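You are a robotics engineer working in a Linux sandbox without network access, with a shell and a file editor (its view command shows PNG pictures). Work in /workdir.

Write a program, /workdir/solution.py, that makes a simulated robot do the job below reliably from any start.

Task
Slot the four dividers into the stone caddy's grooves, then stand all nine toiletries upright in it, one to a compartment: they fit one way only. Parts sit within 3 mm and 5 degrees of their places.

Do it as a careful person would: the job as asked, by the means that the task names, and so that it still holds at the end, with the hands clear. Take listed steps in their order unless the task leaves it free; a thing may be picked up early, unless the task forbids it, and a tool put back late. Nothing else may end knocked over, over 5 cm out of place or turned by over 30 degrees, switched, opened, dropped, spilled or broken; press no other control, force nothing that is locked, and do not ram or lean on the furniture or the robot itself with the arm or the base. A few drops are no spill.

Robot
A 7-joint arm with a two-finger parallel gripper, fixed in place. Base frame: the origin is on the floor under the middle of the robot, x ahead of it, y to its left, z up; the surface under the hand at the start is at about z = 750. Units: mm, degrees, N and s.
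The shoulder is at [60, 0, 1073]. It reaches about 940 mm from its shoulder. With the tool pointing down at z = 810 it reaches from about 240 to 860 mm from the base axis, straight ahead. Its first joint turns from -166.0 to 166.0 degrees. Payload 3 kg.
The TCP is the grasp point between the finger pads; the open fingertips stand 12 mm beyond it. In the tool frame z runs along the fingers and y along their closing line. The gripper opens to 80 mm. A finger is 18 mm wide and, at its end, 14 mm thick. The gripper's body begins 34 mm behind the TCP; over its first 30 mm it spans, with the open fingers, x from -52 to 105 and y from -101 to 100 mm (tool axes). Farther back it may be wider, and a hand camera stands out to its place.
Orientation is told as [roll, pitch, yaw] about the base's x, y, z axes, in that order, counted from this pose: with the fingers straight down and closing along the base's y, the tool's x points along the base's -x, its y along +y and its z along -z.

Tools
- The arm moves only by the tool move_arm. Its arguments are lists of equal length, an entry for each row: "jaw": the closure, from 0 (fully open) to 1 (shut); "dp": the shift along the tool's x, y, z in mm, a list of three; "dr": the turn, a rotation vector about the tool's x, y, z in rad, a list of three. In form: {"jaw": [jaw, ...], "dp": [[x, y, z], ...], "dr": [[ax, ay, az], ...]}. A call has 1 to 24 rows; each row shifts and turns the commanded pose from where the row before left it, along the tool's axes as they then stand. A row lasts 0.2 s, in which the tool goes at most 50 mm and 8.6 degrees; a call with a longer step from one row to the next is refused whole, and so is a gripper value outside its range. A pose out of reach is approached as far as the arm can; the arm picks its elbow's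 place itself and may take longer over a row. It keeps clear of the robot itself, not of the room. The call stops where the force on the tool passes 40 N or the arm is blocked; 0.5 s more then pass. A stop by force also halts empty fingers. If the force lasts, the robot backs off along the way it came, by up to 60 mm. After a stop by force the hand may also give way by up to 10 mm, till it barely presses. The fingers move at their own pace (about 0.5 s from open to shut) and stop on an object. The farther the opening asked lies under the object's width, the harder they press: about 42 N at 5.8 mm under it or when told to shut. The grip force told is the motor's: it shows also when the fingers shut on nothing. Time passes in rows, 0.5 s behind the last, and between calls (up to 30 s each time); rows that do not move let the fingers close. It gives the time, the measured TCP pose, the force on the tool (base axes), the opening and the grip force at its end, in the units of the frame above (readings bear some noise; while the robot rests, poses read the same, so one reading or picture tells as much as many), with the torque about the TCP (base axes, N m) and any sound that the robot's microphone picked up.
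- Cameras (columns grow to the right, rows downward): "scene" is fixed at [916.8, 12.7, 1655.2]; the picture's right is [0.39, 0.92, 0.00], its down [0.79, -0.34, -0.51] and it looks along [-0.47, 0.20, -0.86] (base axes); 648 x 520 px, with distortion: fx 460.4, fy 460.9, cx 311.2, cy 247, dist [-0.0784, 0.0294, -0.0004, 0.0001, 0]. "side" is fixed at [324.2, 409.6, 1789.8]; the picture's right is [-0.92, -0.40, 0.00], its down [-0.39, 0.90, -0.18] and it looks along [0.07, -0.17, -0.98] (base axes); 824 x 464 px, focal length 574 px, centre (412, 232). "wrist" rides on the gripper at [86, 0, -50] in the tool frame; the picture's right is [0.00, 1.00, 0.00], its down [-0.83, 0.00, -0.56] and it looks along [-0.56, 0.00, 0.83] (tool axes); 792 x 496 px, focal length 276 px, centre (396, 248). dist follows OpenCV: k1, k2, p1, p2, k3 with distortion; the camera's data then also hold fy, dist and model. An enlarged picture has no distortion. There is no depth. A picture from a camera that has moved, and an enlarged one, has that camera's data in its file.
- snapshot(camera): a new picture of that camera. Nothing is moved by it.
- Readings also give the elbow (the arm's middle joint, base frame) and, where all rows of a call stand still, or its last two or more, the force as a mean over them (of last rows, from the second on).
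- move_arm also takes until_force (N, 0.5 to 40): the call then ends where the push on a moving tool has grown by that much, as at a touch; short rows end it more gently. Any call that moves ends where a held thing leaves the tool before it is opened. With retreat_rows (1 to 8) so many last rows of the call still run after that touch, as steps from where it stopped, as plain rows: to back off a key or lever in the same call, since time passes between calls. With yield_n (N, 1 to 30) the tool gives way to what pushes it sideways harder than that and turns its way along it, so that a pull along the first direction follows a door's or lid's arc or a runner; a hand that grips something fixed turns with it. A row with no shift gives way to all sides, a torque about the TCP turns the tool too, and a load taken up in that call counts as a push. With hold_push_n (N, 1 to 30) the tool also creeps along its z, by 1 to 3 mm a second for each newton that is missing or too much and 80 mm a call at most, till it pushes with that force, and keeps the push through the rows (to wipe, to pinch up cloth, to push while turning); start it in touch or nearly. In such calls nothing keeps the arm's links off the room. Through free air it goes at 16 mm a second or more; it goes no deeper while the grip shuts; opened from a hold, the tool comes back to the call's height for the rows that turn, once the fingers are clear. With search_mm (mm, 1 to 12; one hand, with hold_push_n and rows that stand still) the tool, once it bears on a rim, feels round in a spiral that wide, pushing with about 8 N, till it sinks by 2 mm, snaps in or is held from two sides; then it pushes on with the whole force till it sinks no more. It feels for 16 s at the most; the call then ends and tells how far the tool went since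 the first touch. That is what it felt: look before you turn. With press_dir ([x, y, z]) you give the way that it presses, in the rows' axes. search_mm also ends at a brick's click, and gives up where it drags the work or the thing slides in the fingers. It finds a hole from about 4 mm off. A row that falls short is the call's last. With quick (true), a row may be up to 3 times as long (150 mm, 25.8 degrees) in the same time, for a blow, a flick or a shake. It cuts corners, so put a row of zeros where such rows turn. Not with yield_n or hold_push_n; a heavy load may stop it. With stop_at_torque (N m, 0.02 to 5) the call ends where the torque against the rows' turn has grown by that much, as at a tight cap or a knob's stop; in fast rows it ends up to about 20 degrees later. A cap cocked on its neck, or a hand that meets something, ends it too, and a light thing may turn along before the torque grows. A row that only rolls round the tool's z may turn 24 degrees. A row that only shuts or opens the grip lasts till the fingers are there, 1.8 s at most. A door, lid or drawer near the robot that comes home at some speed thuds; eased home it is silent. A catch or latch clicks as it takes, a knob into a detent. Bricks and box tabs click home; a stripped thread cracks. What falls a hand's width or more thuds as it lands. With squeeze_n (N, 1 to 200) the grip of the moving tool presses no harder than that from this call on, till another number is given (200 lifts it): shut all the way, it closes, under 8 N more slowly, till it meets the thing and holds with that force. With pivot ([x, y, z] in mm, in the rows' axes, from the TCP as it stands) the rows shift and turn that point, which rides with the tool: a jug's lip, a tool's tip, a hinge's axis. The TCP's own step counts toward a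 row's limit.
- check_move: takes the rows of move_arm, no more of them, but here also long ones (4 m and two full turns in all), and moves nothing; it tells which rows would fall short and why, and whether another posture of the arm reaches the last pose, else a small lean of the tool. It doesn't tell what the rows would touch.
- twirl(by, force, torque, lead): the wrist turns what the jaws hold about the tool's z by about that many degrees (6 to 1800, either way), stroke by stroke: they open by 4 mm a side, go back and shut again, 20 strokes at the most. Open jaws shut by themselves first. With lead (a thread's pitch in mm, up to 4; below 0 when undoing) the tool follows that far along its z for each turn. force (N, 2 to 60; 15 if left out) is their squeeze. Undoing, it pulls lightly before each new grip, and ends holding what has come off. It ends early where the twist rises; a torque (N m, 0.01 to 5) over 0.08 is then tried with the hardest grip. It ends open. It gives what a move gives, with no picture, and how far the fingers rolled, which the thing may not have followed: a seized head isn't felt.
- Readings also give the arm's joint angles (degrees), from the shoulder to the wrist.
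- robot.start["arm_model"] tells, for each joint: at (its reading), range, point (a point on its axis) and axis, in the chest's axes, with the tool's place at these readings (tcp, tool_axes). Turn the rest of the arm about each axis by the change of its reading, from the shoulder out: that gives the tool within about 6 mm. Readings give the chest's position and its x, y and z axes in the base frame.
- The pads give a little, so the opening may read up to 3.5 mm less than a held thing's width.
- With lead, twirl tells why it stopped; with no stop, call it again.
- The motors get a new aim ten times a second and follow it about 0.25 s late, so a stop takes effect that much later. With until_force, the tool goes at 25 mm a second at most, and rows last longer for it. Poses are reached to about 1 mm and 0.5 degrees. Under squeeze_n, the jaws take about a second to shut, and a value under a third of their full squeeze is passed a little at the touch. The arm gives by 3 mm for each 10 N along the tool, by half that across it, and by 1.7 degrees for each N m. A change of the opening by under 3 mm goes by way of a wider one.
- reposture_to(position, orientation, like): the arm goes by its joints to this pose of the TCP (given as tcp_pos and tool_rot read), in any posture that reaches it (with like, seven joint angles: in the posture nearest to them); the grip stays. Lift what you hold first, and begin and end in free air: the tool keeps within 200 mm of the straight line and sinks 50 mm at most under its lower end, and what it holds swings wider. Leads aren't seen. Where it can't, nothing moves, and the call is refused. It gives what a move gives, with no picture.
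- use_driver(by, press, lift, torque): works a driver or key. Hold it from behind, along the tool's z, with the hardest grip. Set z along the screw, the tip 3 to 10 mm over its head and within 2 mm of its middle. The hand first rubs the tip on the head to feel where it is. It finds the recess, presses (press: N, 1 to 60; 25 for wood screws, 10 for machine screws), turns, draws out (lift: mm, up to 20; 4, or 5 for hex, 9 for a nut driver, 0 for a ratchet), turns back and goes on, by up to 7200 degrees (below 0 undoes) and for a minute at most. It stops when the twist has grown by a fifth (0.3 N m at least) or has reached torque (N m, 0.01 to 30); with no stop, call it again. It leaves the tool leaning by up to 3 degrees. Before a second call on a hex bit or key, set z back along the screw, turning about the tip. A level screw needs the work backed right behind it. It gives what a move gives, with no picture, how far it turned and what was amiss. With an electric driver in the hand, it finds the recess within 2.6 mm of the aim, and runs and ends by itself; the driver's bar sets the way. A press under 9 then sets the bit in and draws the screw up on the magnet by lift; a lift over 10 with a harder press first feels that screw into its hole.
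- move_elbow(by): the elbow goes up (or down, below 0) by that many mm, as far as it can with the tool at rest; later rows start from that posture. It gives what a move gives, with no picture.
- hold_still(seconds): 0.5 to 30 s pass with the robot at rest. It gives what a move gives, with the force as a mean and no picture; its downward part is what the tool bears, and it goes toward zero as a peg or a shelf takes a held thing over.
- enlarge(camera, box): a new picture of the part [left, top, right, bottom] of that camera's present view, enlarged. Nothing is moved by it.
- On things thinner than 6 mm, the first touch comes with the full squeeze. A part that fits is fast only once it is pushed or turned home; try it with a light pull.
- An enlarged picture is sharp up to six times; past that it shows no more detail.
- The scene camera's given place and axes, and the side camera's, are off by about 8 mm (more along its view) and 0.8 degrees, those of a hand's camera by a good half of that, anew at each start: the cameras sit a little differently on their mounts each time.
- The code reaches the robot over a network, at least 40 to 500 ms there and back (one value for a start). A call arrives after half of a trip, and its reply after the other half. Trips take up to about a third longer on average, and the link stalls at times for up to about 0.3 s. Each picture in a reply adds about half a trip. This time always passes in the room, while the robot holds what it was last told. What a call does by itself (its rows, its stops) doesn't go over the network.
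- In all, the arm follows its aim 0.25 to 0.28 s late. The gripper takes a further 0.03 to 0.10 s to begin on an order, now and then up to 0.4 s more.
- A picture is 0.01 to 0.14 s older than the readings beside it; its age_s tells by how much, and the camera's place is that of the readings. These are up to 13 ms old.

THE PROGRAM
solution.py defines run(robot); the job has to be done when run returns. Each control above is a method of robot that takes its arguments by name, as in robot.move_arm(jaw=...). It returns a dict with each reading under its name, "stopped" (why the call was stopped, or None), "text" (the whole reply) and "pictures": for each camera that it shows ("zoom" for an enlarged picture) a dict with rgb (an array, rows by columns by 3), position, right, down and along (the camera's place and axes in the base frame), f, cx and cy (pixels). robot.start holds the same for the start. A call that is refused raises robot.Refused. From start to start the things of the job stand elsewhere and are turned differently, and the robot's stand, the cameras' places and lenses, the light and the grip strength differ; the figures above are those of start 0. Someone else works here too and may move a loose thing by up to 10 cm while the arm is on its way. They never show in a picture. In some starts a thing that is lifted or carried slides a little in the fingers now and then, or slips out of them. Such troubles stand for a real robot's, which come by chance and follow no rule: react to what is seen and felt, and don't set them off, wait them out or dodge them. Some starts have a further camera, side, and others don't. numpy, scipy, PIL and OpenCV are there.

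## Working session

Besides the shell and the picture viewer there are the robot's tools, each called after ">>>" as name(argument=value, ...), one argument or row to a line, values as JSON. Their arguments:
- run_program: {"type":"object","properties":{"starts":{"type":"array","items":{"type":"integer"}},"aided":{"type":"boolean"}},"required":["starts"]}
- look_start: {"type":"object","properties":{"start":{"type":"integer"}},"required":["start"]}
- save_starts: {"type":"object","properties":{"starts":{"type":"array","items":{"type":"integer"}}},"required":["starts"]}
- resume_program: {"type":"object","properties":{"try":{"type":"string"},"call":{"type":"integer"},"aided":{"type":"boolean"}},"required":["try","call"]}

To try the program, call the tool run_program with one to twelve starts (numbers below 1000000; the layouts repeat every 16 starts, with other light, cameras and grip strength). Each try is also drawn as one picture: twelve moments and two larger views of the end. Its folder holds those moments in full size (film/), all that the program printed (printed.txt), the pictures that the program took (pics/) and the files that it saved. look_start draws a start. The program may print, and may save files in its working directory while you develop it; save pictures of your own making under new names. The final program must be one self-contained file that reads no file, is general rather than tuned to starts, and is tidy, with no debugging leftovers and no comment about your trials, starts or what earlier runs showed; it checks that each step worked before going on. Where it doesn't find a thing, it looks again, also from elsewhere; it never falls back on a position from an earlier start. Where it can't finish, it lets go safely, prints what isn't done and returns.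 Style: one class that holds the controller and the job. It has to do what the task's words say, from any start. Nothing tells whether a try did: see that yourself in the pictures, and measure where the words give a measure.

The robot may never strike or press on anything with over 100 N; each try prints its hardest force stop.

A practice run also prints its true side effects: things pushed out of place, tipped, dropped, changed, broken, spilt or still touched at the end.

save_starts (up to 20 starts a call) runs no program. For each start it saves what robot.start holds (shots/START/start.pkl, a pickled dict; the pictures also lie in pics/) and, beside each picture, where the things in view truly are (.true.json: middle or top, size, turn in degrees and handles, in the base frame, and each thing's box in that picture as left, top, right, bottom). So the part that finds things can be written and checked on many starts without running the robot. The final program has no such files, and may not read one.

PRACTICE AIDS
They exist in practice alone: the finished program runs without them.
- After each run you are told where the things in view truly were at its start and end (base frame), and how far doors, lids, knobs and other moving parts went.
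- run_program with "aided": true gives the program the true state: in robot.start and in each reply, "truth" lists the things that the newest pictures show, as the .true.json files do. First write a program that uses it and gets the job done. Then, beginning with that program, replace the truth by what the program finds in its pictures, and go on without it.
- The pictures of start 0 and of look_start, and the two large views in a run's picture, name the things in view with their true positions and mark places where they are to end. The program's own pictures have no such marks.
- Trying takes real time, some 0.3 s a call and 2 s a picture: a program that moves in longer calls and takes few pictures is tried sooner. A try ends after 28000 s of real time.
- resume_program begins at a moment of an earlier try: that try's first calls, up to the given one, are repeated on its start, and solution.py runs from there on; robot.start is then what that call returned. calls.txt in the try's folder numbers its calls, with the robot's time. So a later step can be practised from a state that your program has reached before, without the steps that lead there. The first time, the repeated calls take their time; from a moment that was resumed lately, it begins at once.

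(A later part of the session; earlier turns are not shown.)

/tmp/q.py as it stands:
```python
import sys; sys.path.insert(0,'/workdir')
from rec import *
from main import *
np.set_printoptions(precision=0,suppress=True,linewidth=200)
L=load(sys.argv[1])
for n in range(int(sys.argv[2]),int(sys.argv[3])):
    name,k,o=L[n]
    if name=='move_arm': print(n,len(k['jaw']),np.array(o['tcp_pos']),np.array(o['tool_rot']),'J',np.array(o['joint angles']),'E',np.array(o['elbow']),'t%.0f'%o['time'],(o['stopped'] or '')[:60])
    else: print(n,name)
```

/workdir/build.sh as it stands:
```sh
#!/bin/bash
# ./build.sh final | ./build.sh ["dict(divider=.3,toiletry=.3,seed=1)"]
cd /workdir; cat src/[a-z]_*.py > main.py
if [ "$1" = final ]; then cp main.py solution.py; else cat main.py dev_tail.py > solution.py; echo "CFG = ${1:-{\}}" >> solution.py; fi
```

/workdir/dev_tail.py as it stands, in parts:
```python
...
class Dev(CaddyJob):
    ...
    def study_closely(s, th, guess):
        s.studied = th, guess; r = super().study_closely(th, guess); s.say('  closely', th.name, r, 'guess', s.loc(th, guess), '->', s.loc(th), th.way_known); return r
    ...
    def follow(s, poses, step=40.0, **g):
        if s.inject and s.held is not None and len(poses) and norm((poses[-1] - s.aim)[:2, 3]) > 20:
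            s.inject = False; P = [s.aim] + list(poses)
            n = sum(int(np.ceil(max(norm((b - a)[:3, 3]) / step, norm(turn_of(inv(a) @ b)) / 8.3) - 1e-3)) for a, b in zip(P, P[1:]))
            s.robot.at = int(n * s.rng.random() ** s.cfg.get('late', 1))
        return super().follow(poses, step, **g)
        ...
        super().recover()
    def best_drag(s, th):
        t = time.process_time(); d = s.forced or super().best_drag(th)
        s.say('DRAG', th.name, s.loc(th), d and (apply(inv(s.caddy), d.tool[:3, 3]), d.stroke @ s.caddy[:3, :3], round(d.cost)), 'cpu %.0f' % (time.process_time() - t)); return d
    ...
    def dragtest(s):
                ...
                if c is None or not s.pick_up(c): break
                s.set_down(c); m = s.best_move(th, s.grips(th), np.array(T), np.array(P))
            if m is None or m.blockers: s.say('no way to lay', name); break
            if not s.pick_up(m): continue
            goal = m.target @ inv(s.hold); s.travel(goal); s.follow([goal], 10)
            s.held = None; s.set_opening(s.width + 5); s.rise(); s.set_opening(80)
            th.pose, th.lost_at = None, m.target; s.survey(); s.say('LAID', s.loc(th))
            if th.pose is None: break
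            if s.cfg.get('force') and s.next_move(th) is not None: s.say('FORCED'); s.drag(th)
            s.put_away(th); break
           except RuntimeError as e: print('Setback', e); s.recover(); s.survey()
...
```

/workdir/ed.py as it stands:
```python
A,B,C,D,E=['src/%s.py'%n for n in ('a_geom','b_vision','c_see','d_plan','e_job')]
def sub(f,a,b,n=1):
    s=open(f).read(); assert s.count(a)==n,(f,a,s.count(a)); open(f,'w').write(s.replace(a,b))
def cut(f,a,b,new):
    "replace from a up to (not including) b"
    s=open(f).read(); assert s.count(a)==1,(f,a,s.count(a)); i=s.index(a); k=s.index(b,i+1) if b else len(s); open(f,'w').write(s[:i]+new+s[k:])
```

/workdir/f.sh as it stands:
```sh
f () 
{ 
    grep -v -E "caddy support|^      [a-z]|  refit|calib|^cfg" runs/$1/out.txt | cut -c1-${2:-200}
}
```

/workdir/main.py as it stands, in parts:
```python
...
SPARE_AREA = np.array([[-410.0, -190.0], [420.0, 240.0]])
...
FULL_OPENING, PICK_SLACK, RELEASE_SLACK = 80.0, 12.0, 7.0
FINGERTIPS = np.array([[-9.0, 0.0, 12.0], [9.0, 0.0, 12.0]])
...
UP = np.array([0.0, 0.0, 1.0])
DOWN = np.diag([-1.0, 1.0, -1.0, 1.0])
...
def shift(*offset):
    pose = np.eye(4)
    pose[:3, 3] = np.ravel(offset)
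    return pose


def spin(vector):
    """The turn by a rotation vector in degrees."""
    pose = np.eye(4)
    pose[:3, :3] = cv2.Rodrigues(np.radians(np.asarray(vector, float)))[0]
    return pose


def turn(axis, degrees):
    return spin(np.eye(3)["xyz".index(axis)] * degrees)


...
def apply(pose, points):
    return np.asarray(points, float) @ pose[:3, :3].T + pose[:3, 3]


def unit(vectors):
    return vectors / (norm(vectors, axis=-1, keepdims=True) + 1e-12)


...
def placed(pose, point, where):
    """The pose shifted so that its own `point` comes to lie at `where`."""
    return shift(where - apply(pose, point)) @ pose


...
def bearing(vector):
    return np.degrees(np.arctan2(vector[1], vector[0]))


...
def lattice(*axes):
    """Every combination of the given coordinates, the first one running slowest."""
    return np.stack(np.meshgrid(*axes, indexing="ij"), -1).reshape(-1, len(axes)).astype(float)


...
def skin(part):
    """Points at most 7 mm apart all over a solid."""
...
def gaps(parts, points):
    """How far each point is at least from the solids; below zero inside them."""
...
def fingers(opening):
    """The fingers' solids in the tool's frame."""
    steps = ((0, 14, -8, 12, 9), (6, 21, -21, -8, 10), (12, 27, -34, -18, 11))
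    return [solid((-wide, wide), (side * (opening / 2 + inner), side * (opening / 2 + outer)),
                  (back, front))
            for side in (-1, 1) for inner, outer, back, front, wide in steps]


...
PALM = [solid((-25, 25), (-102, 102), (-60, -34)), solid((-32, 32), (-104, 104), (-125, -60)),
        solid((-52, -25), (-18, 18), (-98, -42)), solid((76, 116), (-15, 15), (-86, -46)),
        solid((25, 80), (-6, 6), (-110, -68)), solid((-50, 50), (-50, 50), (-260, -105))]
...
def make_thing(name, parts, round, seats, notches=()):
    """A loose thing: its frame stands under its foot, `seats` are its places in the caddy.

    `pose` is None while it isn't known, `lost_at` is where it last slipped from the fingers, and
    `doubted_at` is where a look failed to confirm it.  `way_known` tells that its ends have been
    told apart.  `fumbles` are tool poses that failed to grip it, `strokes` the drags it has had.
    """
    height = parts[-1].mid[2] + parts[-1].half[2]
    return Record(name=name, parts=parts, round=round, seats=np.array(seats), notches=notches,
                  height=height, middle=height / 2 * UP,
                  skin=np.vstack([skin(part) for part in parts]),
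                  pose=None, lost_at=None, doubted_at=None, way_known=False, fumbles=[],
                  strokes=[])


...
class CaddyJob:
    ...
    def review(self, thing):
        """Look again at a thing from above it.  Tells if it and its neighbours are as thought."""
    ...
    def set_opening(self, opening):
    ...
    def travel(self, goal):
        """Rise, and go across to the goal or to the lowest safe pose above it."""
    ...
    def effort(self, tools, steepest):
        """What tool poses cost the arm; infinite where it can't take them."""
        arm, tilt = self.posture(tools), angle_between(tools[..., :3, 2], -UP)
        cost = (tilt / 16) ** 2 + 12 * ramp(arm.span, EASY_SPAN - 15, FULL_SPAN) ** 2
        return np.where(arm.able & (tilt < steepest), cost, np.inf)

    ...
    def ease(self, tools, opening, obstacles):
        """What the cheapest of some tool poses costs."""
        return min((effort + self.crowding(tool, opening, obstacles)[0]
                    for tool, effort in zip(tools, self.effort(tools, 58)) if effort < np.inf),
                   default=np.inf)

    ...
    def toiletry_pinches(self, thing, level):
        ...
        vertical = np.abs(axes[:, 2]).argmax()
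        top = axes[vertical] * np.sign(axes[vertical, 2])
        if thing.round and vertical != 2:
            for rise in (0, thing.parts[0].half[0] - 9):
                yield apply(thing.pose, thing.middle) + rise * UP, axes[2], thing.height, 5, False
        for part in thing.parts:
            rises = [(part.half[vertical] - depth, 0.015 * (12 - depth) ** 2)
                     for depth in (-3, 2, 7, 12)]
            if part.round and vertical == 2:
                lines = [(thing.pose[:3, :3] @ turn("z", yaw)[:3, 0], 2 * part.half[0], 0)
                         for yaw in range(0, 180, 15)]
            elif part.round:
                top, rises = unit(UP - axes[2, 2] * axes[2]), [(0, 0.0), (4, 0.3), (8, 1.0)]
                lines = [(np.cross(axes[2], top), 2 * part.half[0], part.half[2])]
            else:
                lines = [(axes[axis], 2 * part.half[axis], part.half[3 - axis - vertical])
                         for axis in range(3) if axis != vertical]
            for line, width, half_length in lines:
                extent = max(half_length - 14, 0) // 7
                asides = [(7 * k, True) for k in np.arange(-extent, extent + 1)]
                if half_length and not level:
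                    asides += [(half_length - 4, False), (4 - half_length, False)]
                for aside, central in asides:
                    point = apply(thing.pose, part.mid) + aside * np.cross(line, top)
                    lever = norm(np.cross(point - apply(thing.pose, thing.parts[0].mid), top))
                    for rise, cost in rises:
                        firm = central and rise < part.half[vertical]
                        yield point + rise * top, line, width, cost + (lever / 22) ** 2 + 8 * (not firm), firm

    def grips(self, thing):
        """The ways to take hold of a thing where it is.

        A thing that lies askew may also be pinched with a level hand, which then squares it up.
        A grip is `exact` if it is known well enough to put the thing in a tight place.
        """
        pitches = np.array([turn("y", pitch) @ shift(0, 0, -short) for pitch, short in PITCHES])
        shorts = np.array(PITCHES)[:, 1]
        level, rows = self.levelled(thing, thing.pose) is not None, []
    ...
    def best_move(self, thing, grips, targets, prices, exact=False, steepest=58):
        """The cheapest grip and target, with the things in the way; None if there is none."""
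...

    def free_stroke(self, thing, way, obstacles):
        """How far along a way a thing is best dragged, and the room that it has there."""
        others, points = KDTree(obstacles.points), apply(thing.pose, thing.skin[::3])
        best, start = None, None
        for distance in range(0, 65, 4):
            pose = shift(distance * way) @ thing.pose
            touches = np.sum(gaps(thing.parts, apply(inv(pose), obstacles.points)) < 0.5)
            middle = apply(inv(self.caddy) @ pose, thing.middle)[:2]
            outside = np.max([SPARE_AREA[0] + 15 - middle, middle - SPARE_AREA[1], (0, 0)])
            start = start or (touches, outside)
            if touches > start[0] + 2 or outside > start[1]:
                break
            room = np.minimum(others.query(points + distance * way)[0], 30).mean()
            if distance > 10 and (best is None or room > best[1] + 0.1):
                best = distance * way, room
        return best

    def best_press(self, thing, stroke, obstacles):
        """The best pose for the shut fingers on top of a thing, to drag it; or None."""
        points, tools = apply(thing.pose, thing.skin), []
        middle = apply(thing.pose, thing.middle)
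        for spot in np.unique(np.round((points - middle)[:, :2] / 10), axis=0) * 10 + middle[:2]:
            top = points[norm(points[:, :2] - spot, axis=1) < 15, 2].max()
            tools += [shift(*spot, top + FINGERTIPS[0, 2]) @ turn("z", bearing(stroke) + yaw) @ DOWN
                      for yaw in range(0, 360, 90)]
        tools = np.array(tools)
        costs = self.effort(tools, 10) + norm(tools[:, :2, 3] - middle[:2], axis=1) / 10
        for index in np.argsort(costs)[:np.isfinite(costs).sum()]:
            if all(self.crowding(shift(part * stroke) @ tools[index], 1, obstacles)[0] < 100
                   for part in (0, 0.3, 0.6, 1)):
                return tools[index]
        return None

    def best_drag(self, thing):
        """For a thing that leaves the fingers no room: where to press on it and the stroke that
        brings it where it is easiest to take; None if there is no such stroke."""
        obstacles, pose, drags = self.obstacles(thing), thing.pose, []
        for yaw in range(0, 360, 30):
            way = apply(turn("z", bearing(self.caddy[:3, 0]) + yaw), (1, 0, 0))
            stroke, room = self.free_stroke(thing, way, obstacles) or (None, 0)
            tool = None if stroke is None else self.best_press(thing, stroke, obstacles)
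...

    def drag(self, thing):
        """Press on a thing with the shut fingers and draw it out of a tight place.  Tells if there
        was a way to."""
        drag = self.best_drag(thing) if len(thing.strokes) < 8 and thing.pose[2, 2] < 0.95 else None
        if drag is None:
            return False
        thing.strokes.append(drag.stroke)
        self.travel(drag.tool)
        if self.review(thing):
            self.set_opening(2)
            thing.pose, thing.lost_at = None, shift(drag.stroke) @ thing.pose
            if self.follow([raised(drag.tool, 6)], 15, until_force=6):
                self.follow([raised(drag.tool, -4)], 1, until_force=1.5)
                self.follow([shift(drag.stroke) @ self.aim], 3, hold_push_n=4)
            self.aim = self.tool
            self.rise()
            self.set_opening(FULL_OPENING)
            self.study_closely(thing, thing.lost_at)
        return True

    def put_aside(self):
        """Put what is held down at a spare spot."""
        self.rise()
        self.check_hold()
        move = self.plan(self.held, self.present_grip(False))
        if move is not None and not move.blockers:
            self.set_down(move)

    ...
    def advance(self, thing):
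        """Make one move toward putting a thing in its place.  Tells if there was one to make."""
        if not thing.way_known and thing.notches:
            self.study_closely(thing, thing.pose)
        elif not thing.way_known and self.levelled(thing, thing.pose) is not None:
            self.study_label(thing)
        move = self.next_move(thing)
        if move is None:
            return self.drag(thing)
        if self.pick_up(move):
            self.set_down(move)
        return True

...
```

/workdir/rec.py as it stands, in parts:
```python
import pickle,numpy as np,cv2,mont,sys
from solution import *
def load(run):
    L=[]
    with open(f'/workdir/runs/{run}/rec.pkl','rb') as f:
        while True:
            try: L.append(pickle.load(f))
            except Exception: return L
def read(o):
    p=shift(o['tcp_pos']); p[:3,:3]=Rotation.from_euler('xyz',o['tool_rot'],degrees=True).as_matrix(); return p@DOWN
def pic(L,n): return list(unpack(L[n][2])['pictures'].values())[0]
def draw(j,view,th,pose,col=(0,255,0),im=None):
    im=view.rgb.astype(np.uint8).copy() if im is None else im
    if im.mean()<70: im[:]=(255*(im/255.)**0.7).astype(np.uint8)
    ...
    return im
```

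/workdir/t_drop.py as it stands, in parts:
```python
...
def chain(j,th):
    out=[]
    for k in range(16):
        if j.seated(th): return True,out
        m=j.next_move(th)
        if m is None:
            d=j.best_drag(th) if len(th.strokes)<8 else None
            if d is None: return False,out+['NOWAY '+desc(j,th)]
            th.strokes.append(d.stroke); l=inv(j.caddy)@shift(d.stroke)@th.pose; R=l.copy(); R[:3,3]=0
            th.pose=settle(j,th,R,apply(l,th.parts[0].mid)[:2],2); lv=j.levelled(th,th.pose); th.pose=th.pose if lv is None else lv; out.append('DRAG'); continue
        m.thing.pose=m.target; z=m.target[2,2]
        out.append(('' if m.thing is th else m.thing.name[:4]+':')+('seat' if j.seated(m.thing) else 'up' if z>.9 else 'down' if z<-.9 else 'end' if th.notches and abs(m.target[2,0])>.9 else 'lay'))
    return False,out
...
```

>>> run_program(
  starts=[80,83,84,92],
  aided=true,
)

```text
start 80: the program ran to its end; ended at 963 s after 418 calls; force stops 0; side effects: none; picture: runs/021_start80/film.png
truly, at the start (base frame, mm): long divider middle [382.0, 227.0, 774.0], turned -45.0 degrees; short divider middle [524.0, 86.0, 774.0], turned 135.0 degrees; long divider middle [554.0, 115.0, 774.0], turned 135.0 degrees; short divider middle [412.0, 257.0, 774.0], turned -45.0 degrees; cold cream jar middle [797.0, 97.0, 784.0], turned -45.0 degrees; lip balm middle [268.0, 333.0, 791.0], turned -24.0 degrees; soap carton middle [337.0, 346.0, 794.0], turned 79.0 degrees; cotton bud box middle [661.0, 132.0, 799.0], turned 130.0 degrees; nail polish middle [722.0, 41.0, 799.0], turned 134.0 degrees; scent bottle middle [382.0, 439.0, 804.0], turned 110.0 degrees; rose water bottle middle [772.0, 173.0, 810.0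], turned -22.0 degrees; talc tin middle [495.0, 410.0, 816.0], turned -40.0 degrees; hair oil bottle middle [297.0, 516.0, 810.0], turned 166.0 degrees; stone caddy middle [569.0, 272.0, 779.0], turned -45.0 degrees; black work board middle [534.0, 237.0, 760.0], turned -45.0 degrees
truly, at the end (base frame, mm): long divider middle [382.0, 227.0, 774.0], turned -45.0 degrees; short divider middle [524.0, 86.0, 774.0], turned 135.0 degrees; long divider middle [554.0, 115.0, 774.0], turned 135.0 degrees; short divider middle [412.0, 257.0, 774.0], turned -45.0 degrees; cold cream jar middle [797.0, 97.0, 784.0], turned -45.0 degrees; lip balm middle [574.0, 197.0, 801.0], turned -86.0 degrees; soap carton middle [337.0, 346.0, 794.0], turned 79.0 degrees; cotton bud box middle [661.0, 132.0, 799.0], turned 130.0 degrees; nail polish middle [722.0, 41.0, 799.0], turned 134.0 degrees; scent bottle middle [382.0, 439.0, 804.0], turned 110.0 degrees; rose water bottle middle [538.0, 232.0, 820.0], turned -45.0 degrees; talc tin middle [252.0, 442.0, 807.0], turned 45.0 degrees; hair oil bottle middle [762.0, 466.0, 769.0], turned 54.0 degrees; stone caddy middle [569.0, 272.0, 779.0], turned -45.0 degrees; black work board middle [534.0, 237.0, 760.0], turned -45.0 degrees; kettle lid middle [773.0, 558.0, 925.0], turned 32.0 degrees
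calls 418 pics 97 sim 962.7 real 610 cpu 102

start 83: the program ran to its end; ended at 76 s after 31 calls; force stops 0; side effects: none; picture: runs/021_start83/film.png
truly, at the start (base frame, mm): long divider middle [418.0, 262.0, 774.0], turned -45.0 degrees; short divider middle [559.0, 121.0, 774.0], turned 135.0 degrees; long divider middle [589.0, 151.0, 774.0], turned 135.0 degrees; short divider middle [448.0, 292.0, 774.0], turned -45.0 degrees; cold cream jar middle [704.0, 194.0, 784.0], turned 179.0 degrees; lip balm middle [456.0, 408.0, 791.0], turned 3.0 degrees; soap carton middle [445.0, 490.0, 794.0], turned -107.0 degrees; cotton bud box middle [823.0, 50.0, 790.0], turned 93.0 degrees; nail polish middle [786.0, 153.0, 799.0], turned 166.0 degrees; scent bottle middle [286.0, 453.0, 795.0], turned -130.0 degrees; rose water bottle middle [777.0, 255.0, 810.0], turned 28.0 degrees; talc tin middle [321.0, 545.0, 807.0], turned -15.0 degrees; hair oil bottle middle [386.0, 578.0, 810.0], turned -43.0 degrees; black work board middle [569.0, 272.0, 760.0], turned -45.0 degrees; stone caddy middle [605.0, 308.0, 779.0], turned -45.0 degrees
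truly, at the end (base frame, mm): long divider middle [418.0, 262.0, 774.0], turned -45.0 degrees; short divider middle [559.0, 121.0, 774.0], turned 135.0 degrees; long divider middle [589.0, 151.0, 774.0], turned 135.0 degrees; short divider middle [448.0, 292.0, 774.0], turned -45.0 degrees; cold cream jar middle [704.0, 194.0, 784.0], turned 179.0 degrees; lip balm middle [456.0, 408.0, 791.0], turned 3.0 degrees; soap carton middle [445.0, 490.0, 794.0], turned -107.0 degrees; cotton bud box middle [823.0, 50.0, 790.0], turned 93.0 degrees; nail polish middle [786.0, 153.0, 799.0], turned 166.0 degrees; scent bottle middle [286.0, 453.0, 795.0], turned -130.0 degrees; rose water bottle middle [777.0, 255.0, 810.0], turned 28.0 degrees; talc tin middle [321.0, 545.0, 807.0], turned -15.0 degrees; hair oil bottle middle [386.0, 578.0, 810.0], turned -43.0 degrees; stone caddy middle [605.0, 308.0, 779.0], turned -45.0 degrees; black work board middle [569.0, 272.0, 760.0], turned -45.0 degrees; white tray middle [564.0, 746.0, 758.0], turned -42.0 degrees
Traceback (most recent call last):
calls 31 pics 15 sim 76.0 real 73 cpu 24

start 84: the program ran to its end; ended at 1373 s after 531 calls; force stops 0; side effects: none; picture: runs/021_start84/film.png
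truly, at the start (base frame, mm): long divider middle [489.0, 192.0, 774.0], turned -45.0 degrees; short divider middle [630.0, 50.0, 774.0], turned 135.0 degrees; long divider middle [660.0, 80.0, 774.0], turned 135.0 degrees; short divider middle [518.0, 221.0, 774.0], turned -45.0 degrees; cold cream jar middle [753.0, 103.0, 784.0], turned -45.0 degrees; lip balm middle [579.0, 390.0, 791.0], turned 116.0 degrees; soap carton middle [379.0, 288.0, 794.0], turned 133.0 degrees; cotton bud box middle [817.0, 156.0, 799.0], turned 56.0 degrees; nail polish middle [858.0, -60.0, 790.0], turned -23.0 degrees; scent bottle middle [458.0, 515.0, 795.0], turned 145.0 degrees; rose water bottle middle [764.0, 380.0, 801.0], turned 137.0 degrees; talc tin middle [432.0, 402.0, 816.0], turned -110.0 degrees; hair oil bottle middle [508.0, 433.0, 819.0], turned -4.0 degrees; black work board middle [640.0, 202.0, 760.0], turned -45.0 degrees; stone caddy middle [675.0, 237.0, 779.0], turned -45.0 degrees
truly, at the end (base frame, mm): long divider middle [489.0, 192.0, 774.0], turned -45.0 degrees; short divider middle [630.0, 50.0, 774.0], turned 135.0 degrees; long divider middle [660.0, 80.0, 774.0], turned 135.0 degrees; short divider middle [518.0, 221.0, 774.0], turned -45.0 degrees; cold cream jar middle [753.0, 103.0, 784.0], turned -45.0 degrees; lip balm middle [615.0, 467.0, 782.0], turned -169.0 degrees; soap carton middle [743.0, 224.0, 804.0], turned 135.0 degrees; cotton bud box middle [817.0, 156.0, 799.0], turned 56.0 degrees; nail polish middle [858.0, -60.0, 790.0], turned -23.0 degrees; scent bottle middle [458.0, 515.0, 795.0], turned 145.0 degrees; rose water bottle middle [645.0, 196.0, 820.0], turned 135.0 degrees; talc tin middle [432.0, 402.0,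 816.0], turned -110.0 degrees; hair oil bottle middle [875.0, 438.0, 768.0], turned -123.0 degrees; stone caddy middle [675.0, 237.0, 779.0], turned -45.0 degrees; black work board middle [640.0, 202.0, 760.0], turned -45.0 degrees; kettle lid middle [880.0, 522.0, 925.0], turned 32.0 degrees
truly, parts that move: right wardrobe door turns from 0 (shut) to 86 (open) degrees: 0 at the start, 0 to 0 on the way, 0 at the end
calls 531 pics 132 sim 1372.5 real 877 cpu 183

start 92: the program ran to its end; ended at 1247 s after 595 calls; force stops 0; side effects: none; picture: runs/021_start92/film.png
truly, at the start (base frame, mm): long divider middle [489.0, 192.0, 774.0], turned -45.0 degrees; short divider middle [630.0, 50.0, 774.0], turned 135.0 degrees; long divider middle [660.0, 80.0, 774.0], turned 135.0 degrees; short divider middle [518.0, 221.0, 774.0], turned -45.0 degrees; cold cream jar middle [747.0, -72.0, 784.0], turned 161.0 degrees; lip balm middle [400.0, 474.0, 782.0], turned -71.0 degrees; soap carton middle [504.0, 299.0, 794.0], turned -94.0 degrees; cotton bud box middle [897.0, 8.0, 794.0], turned -134.0 degrees; nail polish middle [866.0, -76.0, 790.0], turned -154.0 degrees; scent bottle middle [443.0, 515.0, 795.0], turned -35.0 degrees; rose water bottle middle [828.0, 308.0, 801.0], turned -179.0 degrees; talc tin middle [570.0, 368.0, 816.0], turned 109.0 degrees; hair oil bottle middle [373.0, 298.0, 819.0], turned -11.0 degrees; right wardrobe door middle [215.0, 767.0, 1231.0], turned to 0.0 degrees (shut 0.0, open 86.0)
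truly, at the end (base frame, mm): long divider middle [489.0, 192.0, 774.0], turned -45.0 degrees; short divider middle [630.0, 50.0, 774.0], turned 135.0 degrees; long divider middle [660.0, 80.0, 774.0], turned 135.0 degrees; short divider middle [518.0, 221.0, 774.0], turned -45.0 degrees; cold cream jar middle [747.0, -72.0, 784.0], turned 161.0 degrees; lip balm middle [425.0, 418.0, 782.0], turned -83.0 degrees; soap carton middle [504.0, 299.0, 794.0], turned -94.0 degrees; cotton bud box middle [841.0, 399.0, 790.0], turned -52.0 degrees; nail polish middle [866.0, -76.0, 790.0], turned -154.0 degrees; scent bottle middle [443.0, 515.0, 795.0], turned -35.0 degrees; rose water bottle middle [644.0, 197.0, 820.0], turned -45.0 degrees; talc tin middle [308.0, 408.0, 807.0], turned 45.0 degrees; hair oil bottle middle [811.0, 363.0, 769.0], turned -143.0 degrees; stone caddy middle [675.0, 237.0, 779.0], turned -45.0 degrees; black work board middle [640.0, 202.0, 760.0], turned -45.0 degrees; bottle cap middle [1070.0, 308.0, 955.0], turned -153.0 degrees
truly, parts that move: right wardrobe door turns from 0 (shut) to 86 (open) degrees: 0 at the start, 0 to 0 on the way, 0 at the end
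Setback: the arm didn't get there (None).
Setback: the arm didn't get there (None).
Setback: the arm didn't get there (None).
calls 595 pics 150 sim 1247.2 real 801 cpu 150
```

```bash
cd /workdir; . ./f.sh; tail -12 runs/021_start83/out.txt | cut -c1-150; for r in 80 84 92; do echo == $r; f 021_start$r 230 | grep -E "DRAG|closely|LAID|FORCED|MOVE|Setback|seek|no way" | sed -e 's/ERR \[[^]]*\] ttilt//g' -e 's/array//g' -e 's/ tcp .*//' -e 's/guess.*->/->/' -e 's/  */ /g'| cut -c1-140; done
```

```text
                                     ~~~~~~~~~~^^
  File "solution.py", line 2240, in dragtest
    m = s.best_move(th, s.grips(th), np.array(T), np.array(P))
                        ~~~~~~~^^^^
  File "solution.py", line 1587, in grips
    level, rows = self.levelled(thing, thing.pose) is not None, []
                  ~~~~~~~~~~~~~^^^^^^^^^^^^^^^^^^^
  File "solution.py", line 1118, in levelled
    up = pose[2, :3]
         ~~~~^^^^^^^
TypeError: 'NoneType' object is not subscriptable
calls 31 pics 15 sim 76.0 real 73 cpu 24
== 80
#28 p14 t69 MOVE hair oil bottle to [-60. 97. 60.5] up 0.0 cost 30.7 tilt 45/45 w 37/49
#64 p24 t166 closely hair oil bottle True -> [-24.4 269.8 9.3] tilt 90.0 yaw 99.1 90 True
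#64 p24 t166 seek hair oil bottle [-24.4 269.8 9.3] tilt 90.0 yaw 99.1 90 cpu 6
#64 p24 t166 LAID [-24.4 269.8 9.3] tilt 90.0 yaw 99.1 90
#64 p24 t166 DRAG hair oil bottle [-24.4 269.8 9.3] tilt 90.0 yaw 99.1 90 None cpu 0
#64 p24 t166 MOVE lip balm to [-32. 91. 54.5] up 0.0 cost 32.6 tilt 53/40 w 25/37
#98 p34 t256 closely lip balm True -> [ -1.1 216.7 3.5] tilt 90.0 yaw 90.7 90 True
#98 p34 t256 seek lip balm [ -1.1 216.7 3.5] tilt 90.0 yaw 90.7 90 cpu 4
#98 p34 t256 LAID [ -1.1 216.7 3.5] tilt 90.0 yaw 90.7 90
#98 p34 t256 DRAG lip balm [ -1.1 216.7 3.5] tilt 90.0 yaw 90.7 90 (([ -1.1, 202.6, 27.9]), ([44., 0., 0.]), -29) cpu 1
#114 p42 t297 closely hair oil bottle True -> [-24.6 269.6 9.5] tilt 90.0 yaw 99.5 90 True
#114 p42 t297 seek hair oil bottle [-24.6 269.6 9.5] tilt 90.0 yaw 99.5 90 cpu 3
#114 p42 t297 DRAG lip balm [ -1. 216.4 3.3] tilt 90.0 yaw 90.4 90 (([ -1. , 202.2, 27.7]), ([ -0., -12., 0.]), -29) cpu 2
#130 p47 t340 closely lip balm True -> [ -1.4 212.4 3.4] tilt 90.0 yaw 90.6 90 True
#130 p47 t340 MOVE lip balm to [-182.7 191. 3.5] up 0.0 cost 308.2 tilt 10/7 w 64/76
#160 p52 t402 MOVE talc tin to [-345. -105. -9.] up 1.0 cost 28.4 tilt 0/0 w 57/69
#189 p57 t460 MOVE lip balm to [-180. 70. 0.] up 1.0 cost 49.7 tilt 45/45 w 25/37
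#221 p62 t532 MOVE lip balm to [ 57. -51. 10.] up 1.0 cost 0.0 tilt 0/0 w 25/37
#265 p67 t616 MOVE rose water bottle to [ 51. 107. 42.5] up 0.0 cost 32.0 tilt 50/48 w 20/32
#299 p77 t697 closely rose water bottle True -> [ 0.6 112. 8.6] tilt 90.3 yaw 87.2 90 True
#299 p77 t697 seek rose water bottle [ 0.6 112. 8.6] tilt 90.3 yaw 87.2 90 cpu 8
#299 p77 t697 LAID [ 0.6 112. 8.6] tilt 90.3 yaw 87.2 90
#299 p77 t697 DRAG rose water bottle [ 0.6 112. 8.6] tilt 90.3 yaw 87.2 90 (([ 0.6, 112. , 35.9]), ([41.6, 24. , 0. ]), -30) cpu 6
#316 p82 t765 closely rose water bottle True -> [ 24.9 128.2 3.5] tilt 90.0 yaw 83.6 90 True
#316 p82 t765 MOVE rose water bottle to [ 11. 160. 3.5] up 0.0 cost 106.3 tilt 0/0 w 20/32
#345 p87 t827 MOVE rose water bottle to [-160. 55. 0.] up 1.0 cost 56.8 tilt 50/40 w 20/32
#375 p92 t887 MOVE rose water bottle to [ 7. -51. 10.] up 1.0 cost 0.6 tilt 0/0 w 20/32
== 84
#28 p14 t70 MOVE rose water bottle to [-115. -51. 54.5] up 0.0 cost 48.8 tilt 53/40 w 20/32
#63 p24 t163 closely rose water bottle True -> [-113.9 4.6 12.7] tilt 90.0 yaw -179.8 90 True
#63 p24 t163 seek rose water bottle [-113.9 4.6 12.7] tilt 90.0 yaw -179.8 90 cpu 8
#63 p24 t163 LAID [-113.9 4.6 12.7] tilt 90.0 yaw -179.8 90
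#63 p24 t163 DRAG rose water bottle [-113.9 4.6 12.7] tilt 90.0 yaw -179.8 90 (([-113.9, 4.6, 37.2]), ([-16. , 27.7, 0. ]), -2) cpu 7
#79 p29 t218 closely rose water bottle True -> [-120.8 19.4 12.7] tilt 90.0 yaw -179.8 90 True
#79 p29 t218 DRAG rose water bottle [-120.8 19.4 12.7] tilt 90.0 yaw -179.8 90 (([-120.8, 19.4, 37.2]), ([-28. , -48.5, 0. ]), -28) cpu 7
#95 p34 t273 closely rose water bottle True -> [-130. 3.9 12.7] tilt 90.0 yaw -179.5 90 True
#95 p34 t273 MOVE lip balm to [-205. 120. -9.] up 1.0 cost 31.4 tilt 0/0 w 25/37
#124 p39 t337 MOVE hair oil bottle to [-345. -120. -9.] up 1.0 cost 31.4 tilt 0/0 w 20/32
#153 p44 t399 MOVE rose water bottle to [250. -74. 12.5] up 0.0 cost 110.3 tilt 0/0 w 20/32
#183 p49 t468 MOVE rose water bottle to [-175. 0. 0.] up 1.0 cost 54.7 tilt 50/40 w 57/69
#216 p54 t545 MOVE rose water bottle to [ 7. -51. 10.] up 1.0 cost 0.6 tilt 0/0 w 20/32
#261 p61 t628 MOVE hair oil bottle to [60. 97. 60.5] up 0.0 cost 35.8 tilt 45/47 w 20/32
#291 p67 t707 seek hair oil bottle None cpu 3
#297 p70 t723 seek hair oil bottle None cpu 6
#303 p73 t742 seek hair oil bottle None cpu 8
#303 p73 t742 LAID None
#303 p73 t742 MOVE soap carton to [-112. -35. 56.5] up 0.0 cost 38.2 tilt 53/37 w 51/63
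#339 p83 t848 closely soap carton True -> [-112.3 -0.5 14.4] tilt 90.0 yaw -130.2 90 False
#339 p83 t848 seek soap carton [-112.3 -0.5 14.4] tilt 90.0 yaw -130.2 90 cpu 3
#339 p83 t848 seek hair oil bottle None cpu 3
#345 p86 t866 seek hair oil bottle None cpu 5
#351 p89 t885 seek hair oil bottle None cpu 8
#351 p89 t885 LAID [-112.4 -0.6 14.6] tilt 90.0 yaw -8.1 90
#357 p92 t910 seek hair oil bottle None cpu 3
#363 p95 t927 seek hair oil bottle None cpu 5
#369 p98 t946 seek hair oil bottle None cpu 9
#371 p99 t961 DRAG soap carton [-112.4 -0.5 14.5] tilt 90.0 yaw -19.7 90 (([-112.4, -0.5, 41. ]), ([-28. , 48.5, 0. ]), -29) cpu 5
#387 p104 t1013 closely soap carton True -> [-122.7 22.2 14.6] tilt 90.0 yaw 137.9 90 False
#389 p105 t1020 DRAG soap carton [-122.7 22.2 14.6] tilt 90.0 yaw 137.9 90 (([-122.7, 22.2, 41.1]), ([-20., 0., 0.]), -30) cpu 8
#406 p110 t1075 closely soap carton True -> [-134.3 23.1 14.7] tilt 90.0 yaw 53.2 90 False
#408 p111 t1082 DRAG soap carton [-134.3 23.1 14.7] tilt 90.0 yaw 53.2 90 (([-134.3, 23.1, 41.2]), ([ -6. , -10.4, 0. ]), -29) cpu 9
#426 p116 t1142 closely soap carton True -> [-138.5 16.1 14.6] tilt 90.0 yaw 142.2 90 False
#428 p117 t1150 MOVE soap carton to [-132.5 -65.3 14.5] up 0.0 cost 116.8 tilt 10/10 w 51/63
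#457 p122 t1214 MOVE soap carton to [-190. 10. 0.] up 1.0 cost 55.0 tilt 50/40 w 51/63
#488 p127 t1286 MOVE soap carton to [57. 38. 10.] up 1.0 cost 0.1 tilt 0/0 w 51/63
== 92
#28 p14 t56 MOVE lip balm to [32. 91. 54.5] up 0.0 cost 37.4 tilt 53/40 w 25/37
#64 p24 t139 closely lip balm True -> [ -1.4 135.4 3.6] tilt 90.0 yaw -95.0 90 True
#64 p24 t139 seek lip balm [ -1.4 135.4 3.6] tilt 90.0 yaw -95.0 90 cpu 3
#64 p24 t139 LAID [ -1.4 135.4 3.6] tilt 90.0 yaw -95.0 90
#64 p24 t139 FORCED
#64 p24 t139 DRAG lip balm [ -1.4 135.4 3.6] tilt 90.0 yaw -95.0 90 (([ -1.4, 121.3, 28.1]), ([-32., 0., 0.]), -30) cpu 2
#81 p29 t184 closely lip balm True -> [-31.9 136.5 3.6] tilt 90.0 yaw -95.7 90 True
#81 p29 t184 MOVE talc tin to [-380. -140. -9.] up 1.0 cost 31.3 tilt 0/0 w 57/69
#113 p36 t237 MOVE lip balm to [-235. 15. 0.] up 1.0 cost 55.0 tilt 50/40 w 25/37
#145 p41 t294 MOVE lip balm to [ 57. -51. 10.] up 1.0 cost 0.0 tilt 0/0 w 25/37
#190 p48 t362 MOVE rose water bottle to [115. 51. 54.5] up 0.0 cost 32.5 tilt 53/40 w 20/32
#227 p58 t447 closely rose water bottle True -> [115.3 -0.8 12.8] tilt 90.0 yaw 179.9 90 True
#227 p58 t447 seek rose water bottle [115.3 -0.8 12.8] tilt 90.0 yaw 179.9 90 cpu 7
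#227 p58 t447 LAID [115.3 -0.8 12.8] tilt 90.0 yaw 179.9 90
#227 p58 t447 DRAG rose water bottle [115.3 -0.8 12.8] tilt 90.0 yaw 179.9 90 (([115.3, -0.8, 37.3]), ([28. , 48.5, 0. ]), -29) cpu 3
#244 p63 t497 closely rose water bottle True -> [124.6 15.3 12.8] tilt 90.0 yaw 179.8 90 True
#244 p63 t497 DRAG rose water bottle [124.6 15.3 12.8] tilt 90.0 yaw 179.8 90 (([124.6, 15.3, 37.3]), ([ 20.8, -12. , 0. ]), -29) cpu 5
#260 p68 t541 closely rose water bottle True -> [126.1 14.5 12.7] tilt 90.0 yaw 179.9 90 True
#260 p68 t541 DRAG rose water bottle [126.1 14.5 12.7] tilt 90.0 yaw 179.9 90 (([126.1, 14.5, 37.2]), ([18. , 31.2, 0. ]), 1) cpu 5
#277 p73 t590 closely rose water bottle True -> [133.1 26.3 12.8] tilt 90.0 yaw -179.5 90 True
#277 p73 t590 MOVE lip balm to [-305. -50. -9.] up 1.0 cost 31.4 tilt 0/0 w 25/37
#309 p80 t648 MOVE rose water bottle to [139.5 69.2 12.5] up 0.0 cost 320.2 tilt 0/0 w 20/32
#340 p85 t704 MOVE cotton bud box to [ -5. 215. -9.] up 1.0 cost 51.5 tilt 20/27 w 43/55
#370 p90 t758 MOVE rose water bottle to [-230. 30. 0.] up 1.0 cost 49.7 tilt 45/45 w 57/69
#402 p95 t819 MOVE rose water bottle to [ 7. -51. 10.] up 1.0 cost 0.7 tilt 0/0 w 20/32
#448 p102 t892 MOVE hair oil bottle to [60. 97. 60.5] up 0.0 cost 30.5 tilt 45/45 w 37/49
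#483 p112 t973 closely hair oil bottle True -> [ 0.7 177.1 9.4] tilt 90.0 yaw -90.0 90 True
#483 p112 t973 seek hair oil bottle [ 0.7 177.1 9.4] tilt 90.0 yaw -90.0 90 cpu 6
#483 p112 t973 LAID [ 0.7 177.1 9.4] tilt 90.0 yaw -90.0 90
#483 p112 t973 DRAG hair oil bottle [ 0.7 177.1 9.4] tilt 90.0 yaw -90.0 90 (([-34.6, 155.8, 38.2]), ([-20. , -34.6, 0. ]), -28) cpu 3
Setback: the arm didn't get there (None).
#507 p120 t1031 closely hair oil bottle True -> [ 1.2 177.7 9.4] tilt 90.0 yaw -92.8 90 True
#507 p120 t1031 seek hair oil bottle [ 1.2 177.7 9.4] tilt 90.0 yaw -92.8 90 cpu 4
#507 p120 t1031 DRAG hair oil bottle [ 1.2 177.7 9.4] tilt 90.0 yaw -92.8 90 (([-34.1, 156.4, 36.7]), ([ 52., -30., 0.]), -5) cpu 3
#515 p124 t1053 DRAG hair oil bottle [ 2. 178. 9.5] tilt 90.0 yaw -92.8 90 (([-33.3, 156.7, 36.8]), ([-34.6, -20. , 0. ]), 2) cpu 3
Setback: the arm didn't get there (None).
#539 p132 t1110 closely hair oil bottle True -> [ 1.1 177.6 9.4] tilt 90.0 yaw -92.8 90 True
#539 p132 t1110 seek hair oil bottle [ 1.1 177.6 9.4] tilt 90.0 yaw -92.8 90 cpu 4
#539 p132 t1110 DRAG hair oil bottle [ 1.1 177.6 9.4] tilt 90.0 yaw -92.8 90 (([-34.2, 156.3, 36.4]), ([-10.4, 6. , 0. ]), 16) cpu 3
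#555 p137 t1150 closely hair oil bottle True -> [ 1.3 181.2 9.4] tilt 90.0 yaw -96.2 90 True
#555 p137 t1150 DRAG hair oil bottle [ 1.3 181.2 9.4] tilt 90.0 yaw -96.2 90 (([-41.1, 166.9, 39. ]), ([ -0., -28., 0.]), 23) cpu 2
Setback: the arm didn't get there (None).
#579 p145 t1206 closely hair oil bottle True -> [ 1.3 181.2 9.3] tilt 90.0 yaw 83.7 90 True
#579 p145 t1206 seek hair oil bottle [ 1.3 181.2 9.3] tilt 90.0 yaw 83.7 90 cpu 5
#579 p145 t1206 DRAG hair oil bottle [ 1.3 181.2 9.3] tilt 90.0 yaw 83.7 90 (([-41.1, 166.9, 38.3]), ([ 48.5, -28. , 0. ]), 40) cpu 2
#595 p150 t1247 closely hair oil bottle True -> [ 6.6 185. 9.4] tilt 90.0 yaw -98.2 90 True
#595 p150 t1247 DRAG hair oil bottle [ 6.6 185. 9.4] tilt 90.0 yaw -98.2 90 None cpu 0
```

```bash
cd /workdir; export OMP_NUM_THREADS=1; cat > /tmp/q7.py <<'E'
import sys; sys.path.insert(0,'/workdir')
from rec import *
np.set_printoptions(precision=1,suppress=True,linewidth=200)
for run in sys.argv[1:]:
  L=load(run)
  for n,(name,k,o) in enumerate(L):
    if 'hold_push_n' in k:
        p=L[n-1][2]; d=np.array(o['tcp_pos'])-p['tcp_pos']
        print(run[-2:],n,len(k['jaw']),'asked %.0f'%norm(np.sum(k['dp'],0)),'went',d,'F0',p['force'],'F',o['force'],'dt %.1f'%(o['time']-p['time']),(o['stopped'] or '')[:60])
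E
python3 /tmp/q7.py 021_start80 021_start84 021_start92; python3 /tmp/q6.py 021_start92 484 492; python3 /tmp/q.py 021_start92 484 492
```

```text
80 120 4 asked 12 went [-8.2 -9.2 -3.9] F0 [-1.0, 0.7, 0.6] F [0.3, 0.3, -0.8] dt 1.7 
80 305 16 asked 48 went [ 47.4 -11.9  -8.4] F0 [-0.2, -0.2, 0.5] F [1.0, 1.5, 1.7] dt 4.0 
84 69 11 asked 32 went [ 8.1 29.5 -0.1] F0 [-0.9, -0.4, 0.4] F [-0.9, -4.0, 4.1] dt 3.3 
84 85 19 asked 56 went [-52.8 -14.7   0. ] F0 [0.5, -0.6, 0.0] F [2.3, -0.3, 4.4] dt 4.9 
84 377 19 asked 56 went [14.3 51.4  0. ] F0 [-0.7, 0.0, 1.3] F [-0.4, -3.8, 5.0] dt 4.8 
84 395 7 asked 20 went [-13.1  13.1  -0.2] F0 [-0.2, 0.5, -0.3] F [2.6, -3.3, 5.0] dt 2.4 
84 415 4 asked 12 went [-10.6  -2.9   0.1] F0 [0.3, 0.2, 0.2] F [2.3, -0.8, 4.5] dt 1.8 
92 70 11 asked 32 went [-21.4  21.4  -0.3] F0 [0.0, 0.3, 0.1] F [1.2, -0.9, 4.5] dt 2.8 
92 233 19 asked 56 went [52.9 13.6  0.1] F0 [0.2, 0.0, 0.2] F [-3.4, -1.4, 5.6] dt 4.4 
92 250 8 asked 24 went [  6.6 -22.5  -0.1] F0 [0.2, -0.5, 1.6] F [-2.1, 1.7, 4.8] dt 2.2 
92 266 12 asked 36 went [34.4  9.1  0. ] F0 [-0.7, 0.2, -0.3] F [-2.5, -0.9, 4.5] dt 3.1 
92 489 14 asked 40 went [-39.  -10.4 -23.5] F0 [-1.2, 0.1, 0.3] F [0.1, -0.7, -0.7] dt 3.4 
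92 521 14 asked 40 went [-38.9  11.  -22.6] F0 [-0.3, 0.0, 1.1] F [0.8, 0.6, 0.6] dt 3.4 
92 545 4 asked 12 went [-2.7 11.8 -5.9] F0 [-0.5, -0.2, 0.6] F [0.0, -0.1, 0.7] dt 1.4 
92 561 10 asked 28 went [-20.3 -19.3 -16.1] F0 [-0.4, -0.1, 0.5] F [0.8, 0.0, 0.4] dt 2.7 
92 585 19 asked 56 went [ 15.4 -52.9  -4.9] F0 [-1.4, -1.4, 2.6] F [-0.1, -1.1, 3.5] dt 4.4 
484 16 [-51.8  36.4  18.4] {} [761.8 371.8 917.4] F [-0.9, 0.5, 0.4] w 80.0 t983.3 
485 snapshot
486 2 [0 0 0] {} [761.8 371.8 917.5] F [-0.2, 0.8, 0.1] w 2.8 t985.0 
487 8 [ -0.   -0.2 115. ] {'until_force': 6} [762.3 371.8 802.2] F [0.3, 0.7, 0.9] w 2.8 t990.3 
488 10 [-0.  0. 10.] {'until_force': 1.5} [761.9 372.1 792.9] F [-1.2, 0.1, 0.3] w 2.8 t992.9 
489 14 [40.  0.  0.] {'hold_push_n': 4} [722.9 361.7 769.4] F [0.1, -0.7, -0.7] w 2.8 t996.3 
490 2 [0 0 0] {} [722.3 361.7 769.6] F [-0.5, -0.4, -0.3] w 10.0 t997.5 
491 14 [   0.3    0.  -146.9] {} [722.6 361.1 915.8] F [0.2, -0.3, -1.0] w 10.0 t1001.0 
484 16 [762. 372. 917.] [ 0.  0. 15.] J [ 35.  61. -15.  46.  14.  74.   9.] E [ 331.  164. 1154.] t983 
485 snapshot
486 2 [762. 372. 918.] [ 0.  0. 15.] J [ 35.  61. -15.  46.  14.  74.   9.] E [ 331.  164. 1154.] t985 
487 8 [762. 372. 802.] [ 0.  0. 15.] J [ 34.  71. -13.  45.  14.  65.   9.] E [ 340.  168. 1097.] t990 
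488 10 [762. 372. 793.] [ 0.  0. 15.] J [ 34.  72. -13.  44.  14.  65.   9.] E [ 347.  167. 1090.] t993 
489 14 [723. 362. 769.] [ 0.  0. 14.] J [ 37.  62. -13.  67.  15.  52.   8.] E [ 321.  176. 1149.] t996 
490 2 [722. 362. 770.] [ 0.  0. 14.] J [ 37.  62. -13.  68.  15.  52.   8.] E [ 321.  176. 1149.] t998 
491 14 [723. 361. 916.] [ 0.  0. 14.] J [ 38.  48. -14.  70.  12.  63.   9.] E [ 302.  162. 1226.] t1001 
```

```bash
cd /workdir; export OMP_NUM_THREADS=1; cp -r src src_v5; cat > /tmp/e2.py <<'E'
import sys; sys.path.insert(0,'/workdir')
from ed import *
cut(D,"    def free_stroke(self",None,'''    def free_stroke(self, thing, way, obstacles):
        """How far along a way a thing is best pushed, and the room that it has there."""
        others, points = KDTree(obstacles.points), apply(thing.pose, thing.skin[::3])
        best, start = None, None
        for distance in range(0, 125, 5):
            pose = shift(distance * way) @ thing.pose
            touches = np.sum(gaps(thing.parts, apply(inv(pose), obstacles.points)) < -1)
            middle = apply(inv(self.caddy) @ pose, thing.middle)[:2]
            outside = np.max([SPARE_AREA[0] + 15 - middle, middle - SPARE_AREA[1], (0, 0)])
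            start = start or (touches, outside)
            if touches > start[0] + 2 or outside > start[1]:
                break
            room = np.minimum(others.query(points + distance * way)[0], 30).mean()
            if distance > 10 and (best is None or room > best[1] + 0.3):
                best = distance * way, room
        return best

    def pushing_pose(self, thing, stroke, obstacles):
        """The best pose for the shut fingers just behind a thing, to push it; or None."""
        way, points, hand = unit(stroke), apply(thing.pose, thing.skin), fingers(2) + PALM
        centre, tools = apply(thing.pose, thing.parts[0].mid), []
        for lean, yaw in lattice((0, -20, 20, -40, 40), range(0, 360, 90)):
            tool = spin(lean * way) @ turn("z", bearing(way) + yaw) @ DOWN
            tool = placed(tool, FINGERTIPS.mean(0), centre - (3 - abs(lean) / 8) * UP)
            for distance in range(110, 0, -2):
                near = apply(inv(tool), points + distance * way)
                if gaps(hand, near).min() < 4:
                    tools += [shift(-distance * way) @ tool] * int(gaps(hand[:6], near).min() < 4)
                    break
        efforts = self.effort(np.reshape(tools, (-1, 4, 4)), 58)
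        for index in np.argsort(efforts)[:np.isfinite(efforts).sum()]:
            path = np.array([shift(part * stroke) @ tools[index] for part in np.linspace(0, 1, 5)])
            if all(self.ease(tool[None], 2, obstacles) < 100 for tool in path):
                return tools[index]
        return None

    def best_push(self, thing):
        """For a thing that leaves the fingers no room: where to set them behind it, and the stroke
        that brings it where it is easiest to take; None if there is no such stroke."""
        obstacles, pose, pushes = self.obstacles(thing), thing.pose, []
        for yaw in range(0, 360, 30):
            way = apply(turn("z", bearing(self.caddy[:3, 0]) + yaw), (1, 0, 0))
            stroke, room = self.free_stroke(thing, way, obstacles) or (None, 0)
            tool = None if stroke is None else self.pushing_pose(thing, stroke, obstacles)
            if tool is not None:
                thing.pose = shift(stroke) @ pose
                move = self.best_move(thing, self.grips(thing), thing.pose[None], 0)
                thing.pose = pose
                cost = (min(move.cost, 400) if move else 400) / 10 - room
                cost += 10 * thing.round * norm(np.cross(way, pose[:3, 2]))
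                cost += 30 * sum(unit(earlier) @ way > 0.8 for earlier in thing.strokes)
                pushes.append(Record(tool=tool, stroke=stroke, cost=cost))
        return min(pushes, key=lambda push: push.cost, default=None)
''')
cut(E,"    def drag(self, thing)","    def put_aside",'''    def push_clear(self, thing):
        """Push a thing out of a tight place with the shut fingers.  Tells if there was a way to."""
        push = self.best_push(thing) if len(thing.strokes) < 6 and thing.pose[2, 2] < 0.95 else None
        if push is None:
            return False
        thing.strokes.append(push.stroke)
        self.travel(push.tool)
        if self.review(thing):
            self.set_opening(2)
            guess, thing.pose, thing.lost_at = thing.pose, None, thing.pose
            if self.follow([push.tool], 15, until_force=6):
                self.follow([shift(push.stroke) @ push.tool], 5, until_force=10)
                thing.lost_at = guess = shift((self.tool - push.tool)[:3, 3] * (1, 1, 0)) @ guess
                self.follow([shift(-4 * unit(push.stroke)) @ self.aim])
            self.rise()
            self.set_opening(FULL_OPENING)
            self.study_closely(thing, guess)
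        return True

''')
sub(E,"return self.drag(thing)","return self.push_clear(thing)")
sub(A,"`strokes` the drags it has had","`strokes` the pushes it has had")
cut(D,"            if part.round and vertical == 2:\n                lines","    def grips(self",'''            if part.round and vertical == 2:
                lines = [(thing.pose[:3, :3] @ turn("z", yaw)[:3, 0], top, 2 * part.half[0], 0)
                         for yaw in range(0, 180, 15)]
            elif part.round:
                rises = [(0, 0.0), (4, 0.3), (8, 1.0)]
                tops = [apply(spin(lean * axes[2]), unit(UP - axes[2, 2] * axes[2]))
                        for lean in (0, -14, 14)]
                lines = [(np.cross(axes[2], up), up, 2 * part.half[0], part.half[2]) for up in tops]
            else:
                lines = [(axes[axis], top, 2 * part.half[axis], part.half[3 - axis - vertical])
                         for axis in range(3) if axis != vertical]
            for line, up, width, half_length in lines:
                extent = max(half_length - 14, 0) // 7
                asides = [(7 * k, True) for k in np.arange(-extent, extent + 1)]
                if half_length and not level:
                    asides += [(half_length - 4, False), (4 - half_length, False)]
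                for aside, central in asides:
                    point = apply(thing.pose, part.mid) + aside * np.cross(line, up)
                    lever = norm(np.cross(point - apply(thing.pose, thing.parts[0].mid), up))
                    for rise, cost in rises:
                        firm = central and rise < part.half[vertical]
                        cost += (lever / 22) ** 2 + 8 * (not firm) + 8 * abs(line[2]) * level
                        yield point + rise * up, line, width, cost, firm

''')
sub('dev_tail.py',"def best_drag(s, th):","def best_push(s, th):")
sub('dev_tail.py',"super().best_drag(th)","super().best_push(th)")
sub('dev_tail.py',"s.drag(th)","s.push_clear(th)")
sub('t_drop.py',"j.best_drag(th)","j.best_push(th)")
sub('t_drop.py',"out.append('DRAG')","out.append('DRAG'); out.append('%s'%(d.stroke@j.caddy[:3,:3]).round())")
E
python3 /tmp/e2.py; ./build.sh; timeout 560 python3 t_drop.py t "[17,29,39,45,97]" v
```

```text
17 OK  rose  [ 72 121   4] t90/90 y-96 DRAG [13. -8.  0.] talc:up lay up seat 15s
29 OK  hair  [-111  -33   18] t90/53 y-172 DRAG [ -0. -70.   0.] lay up seat 18s
39 OK  hair  [-104  -37   19] t90/90 y0 DRAG [  -0. -120.    0.] lay up seat 21s
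45 OK  hair  [-108    4   19] t90/90 y-176 DRAG [  -0. -120.    0.] lay up seat 19s
97 BAD lip b [ -22 -102   12] t90/15 y-115 DRAG [15.  0.  0.] DRAG [15.  0.  0.] NOWAY [   8 -102   12] t90/15 y-115 19s
bad 1 of 5
```

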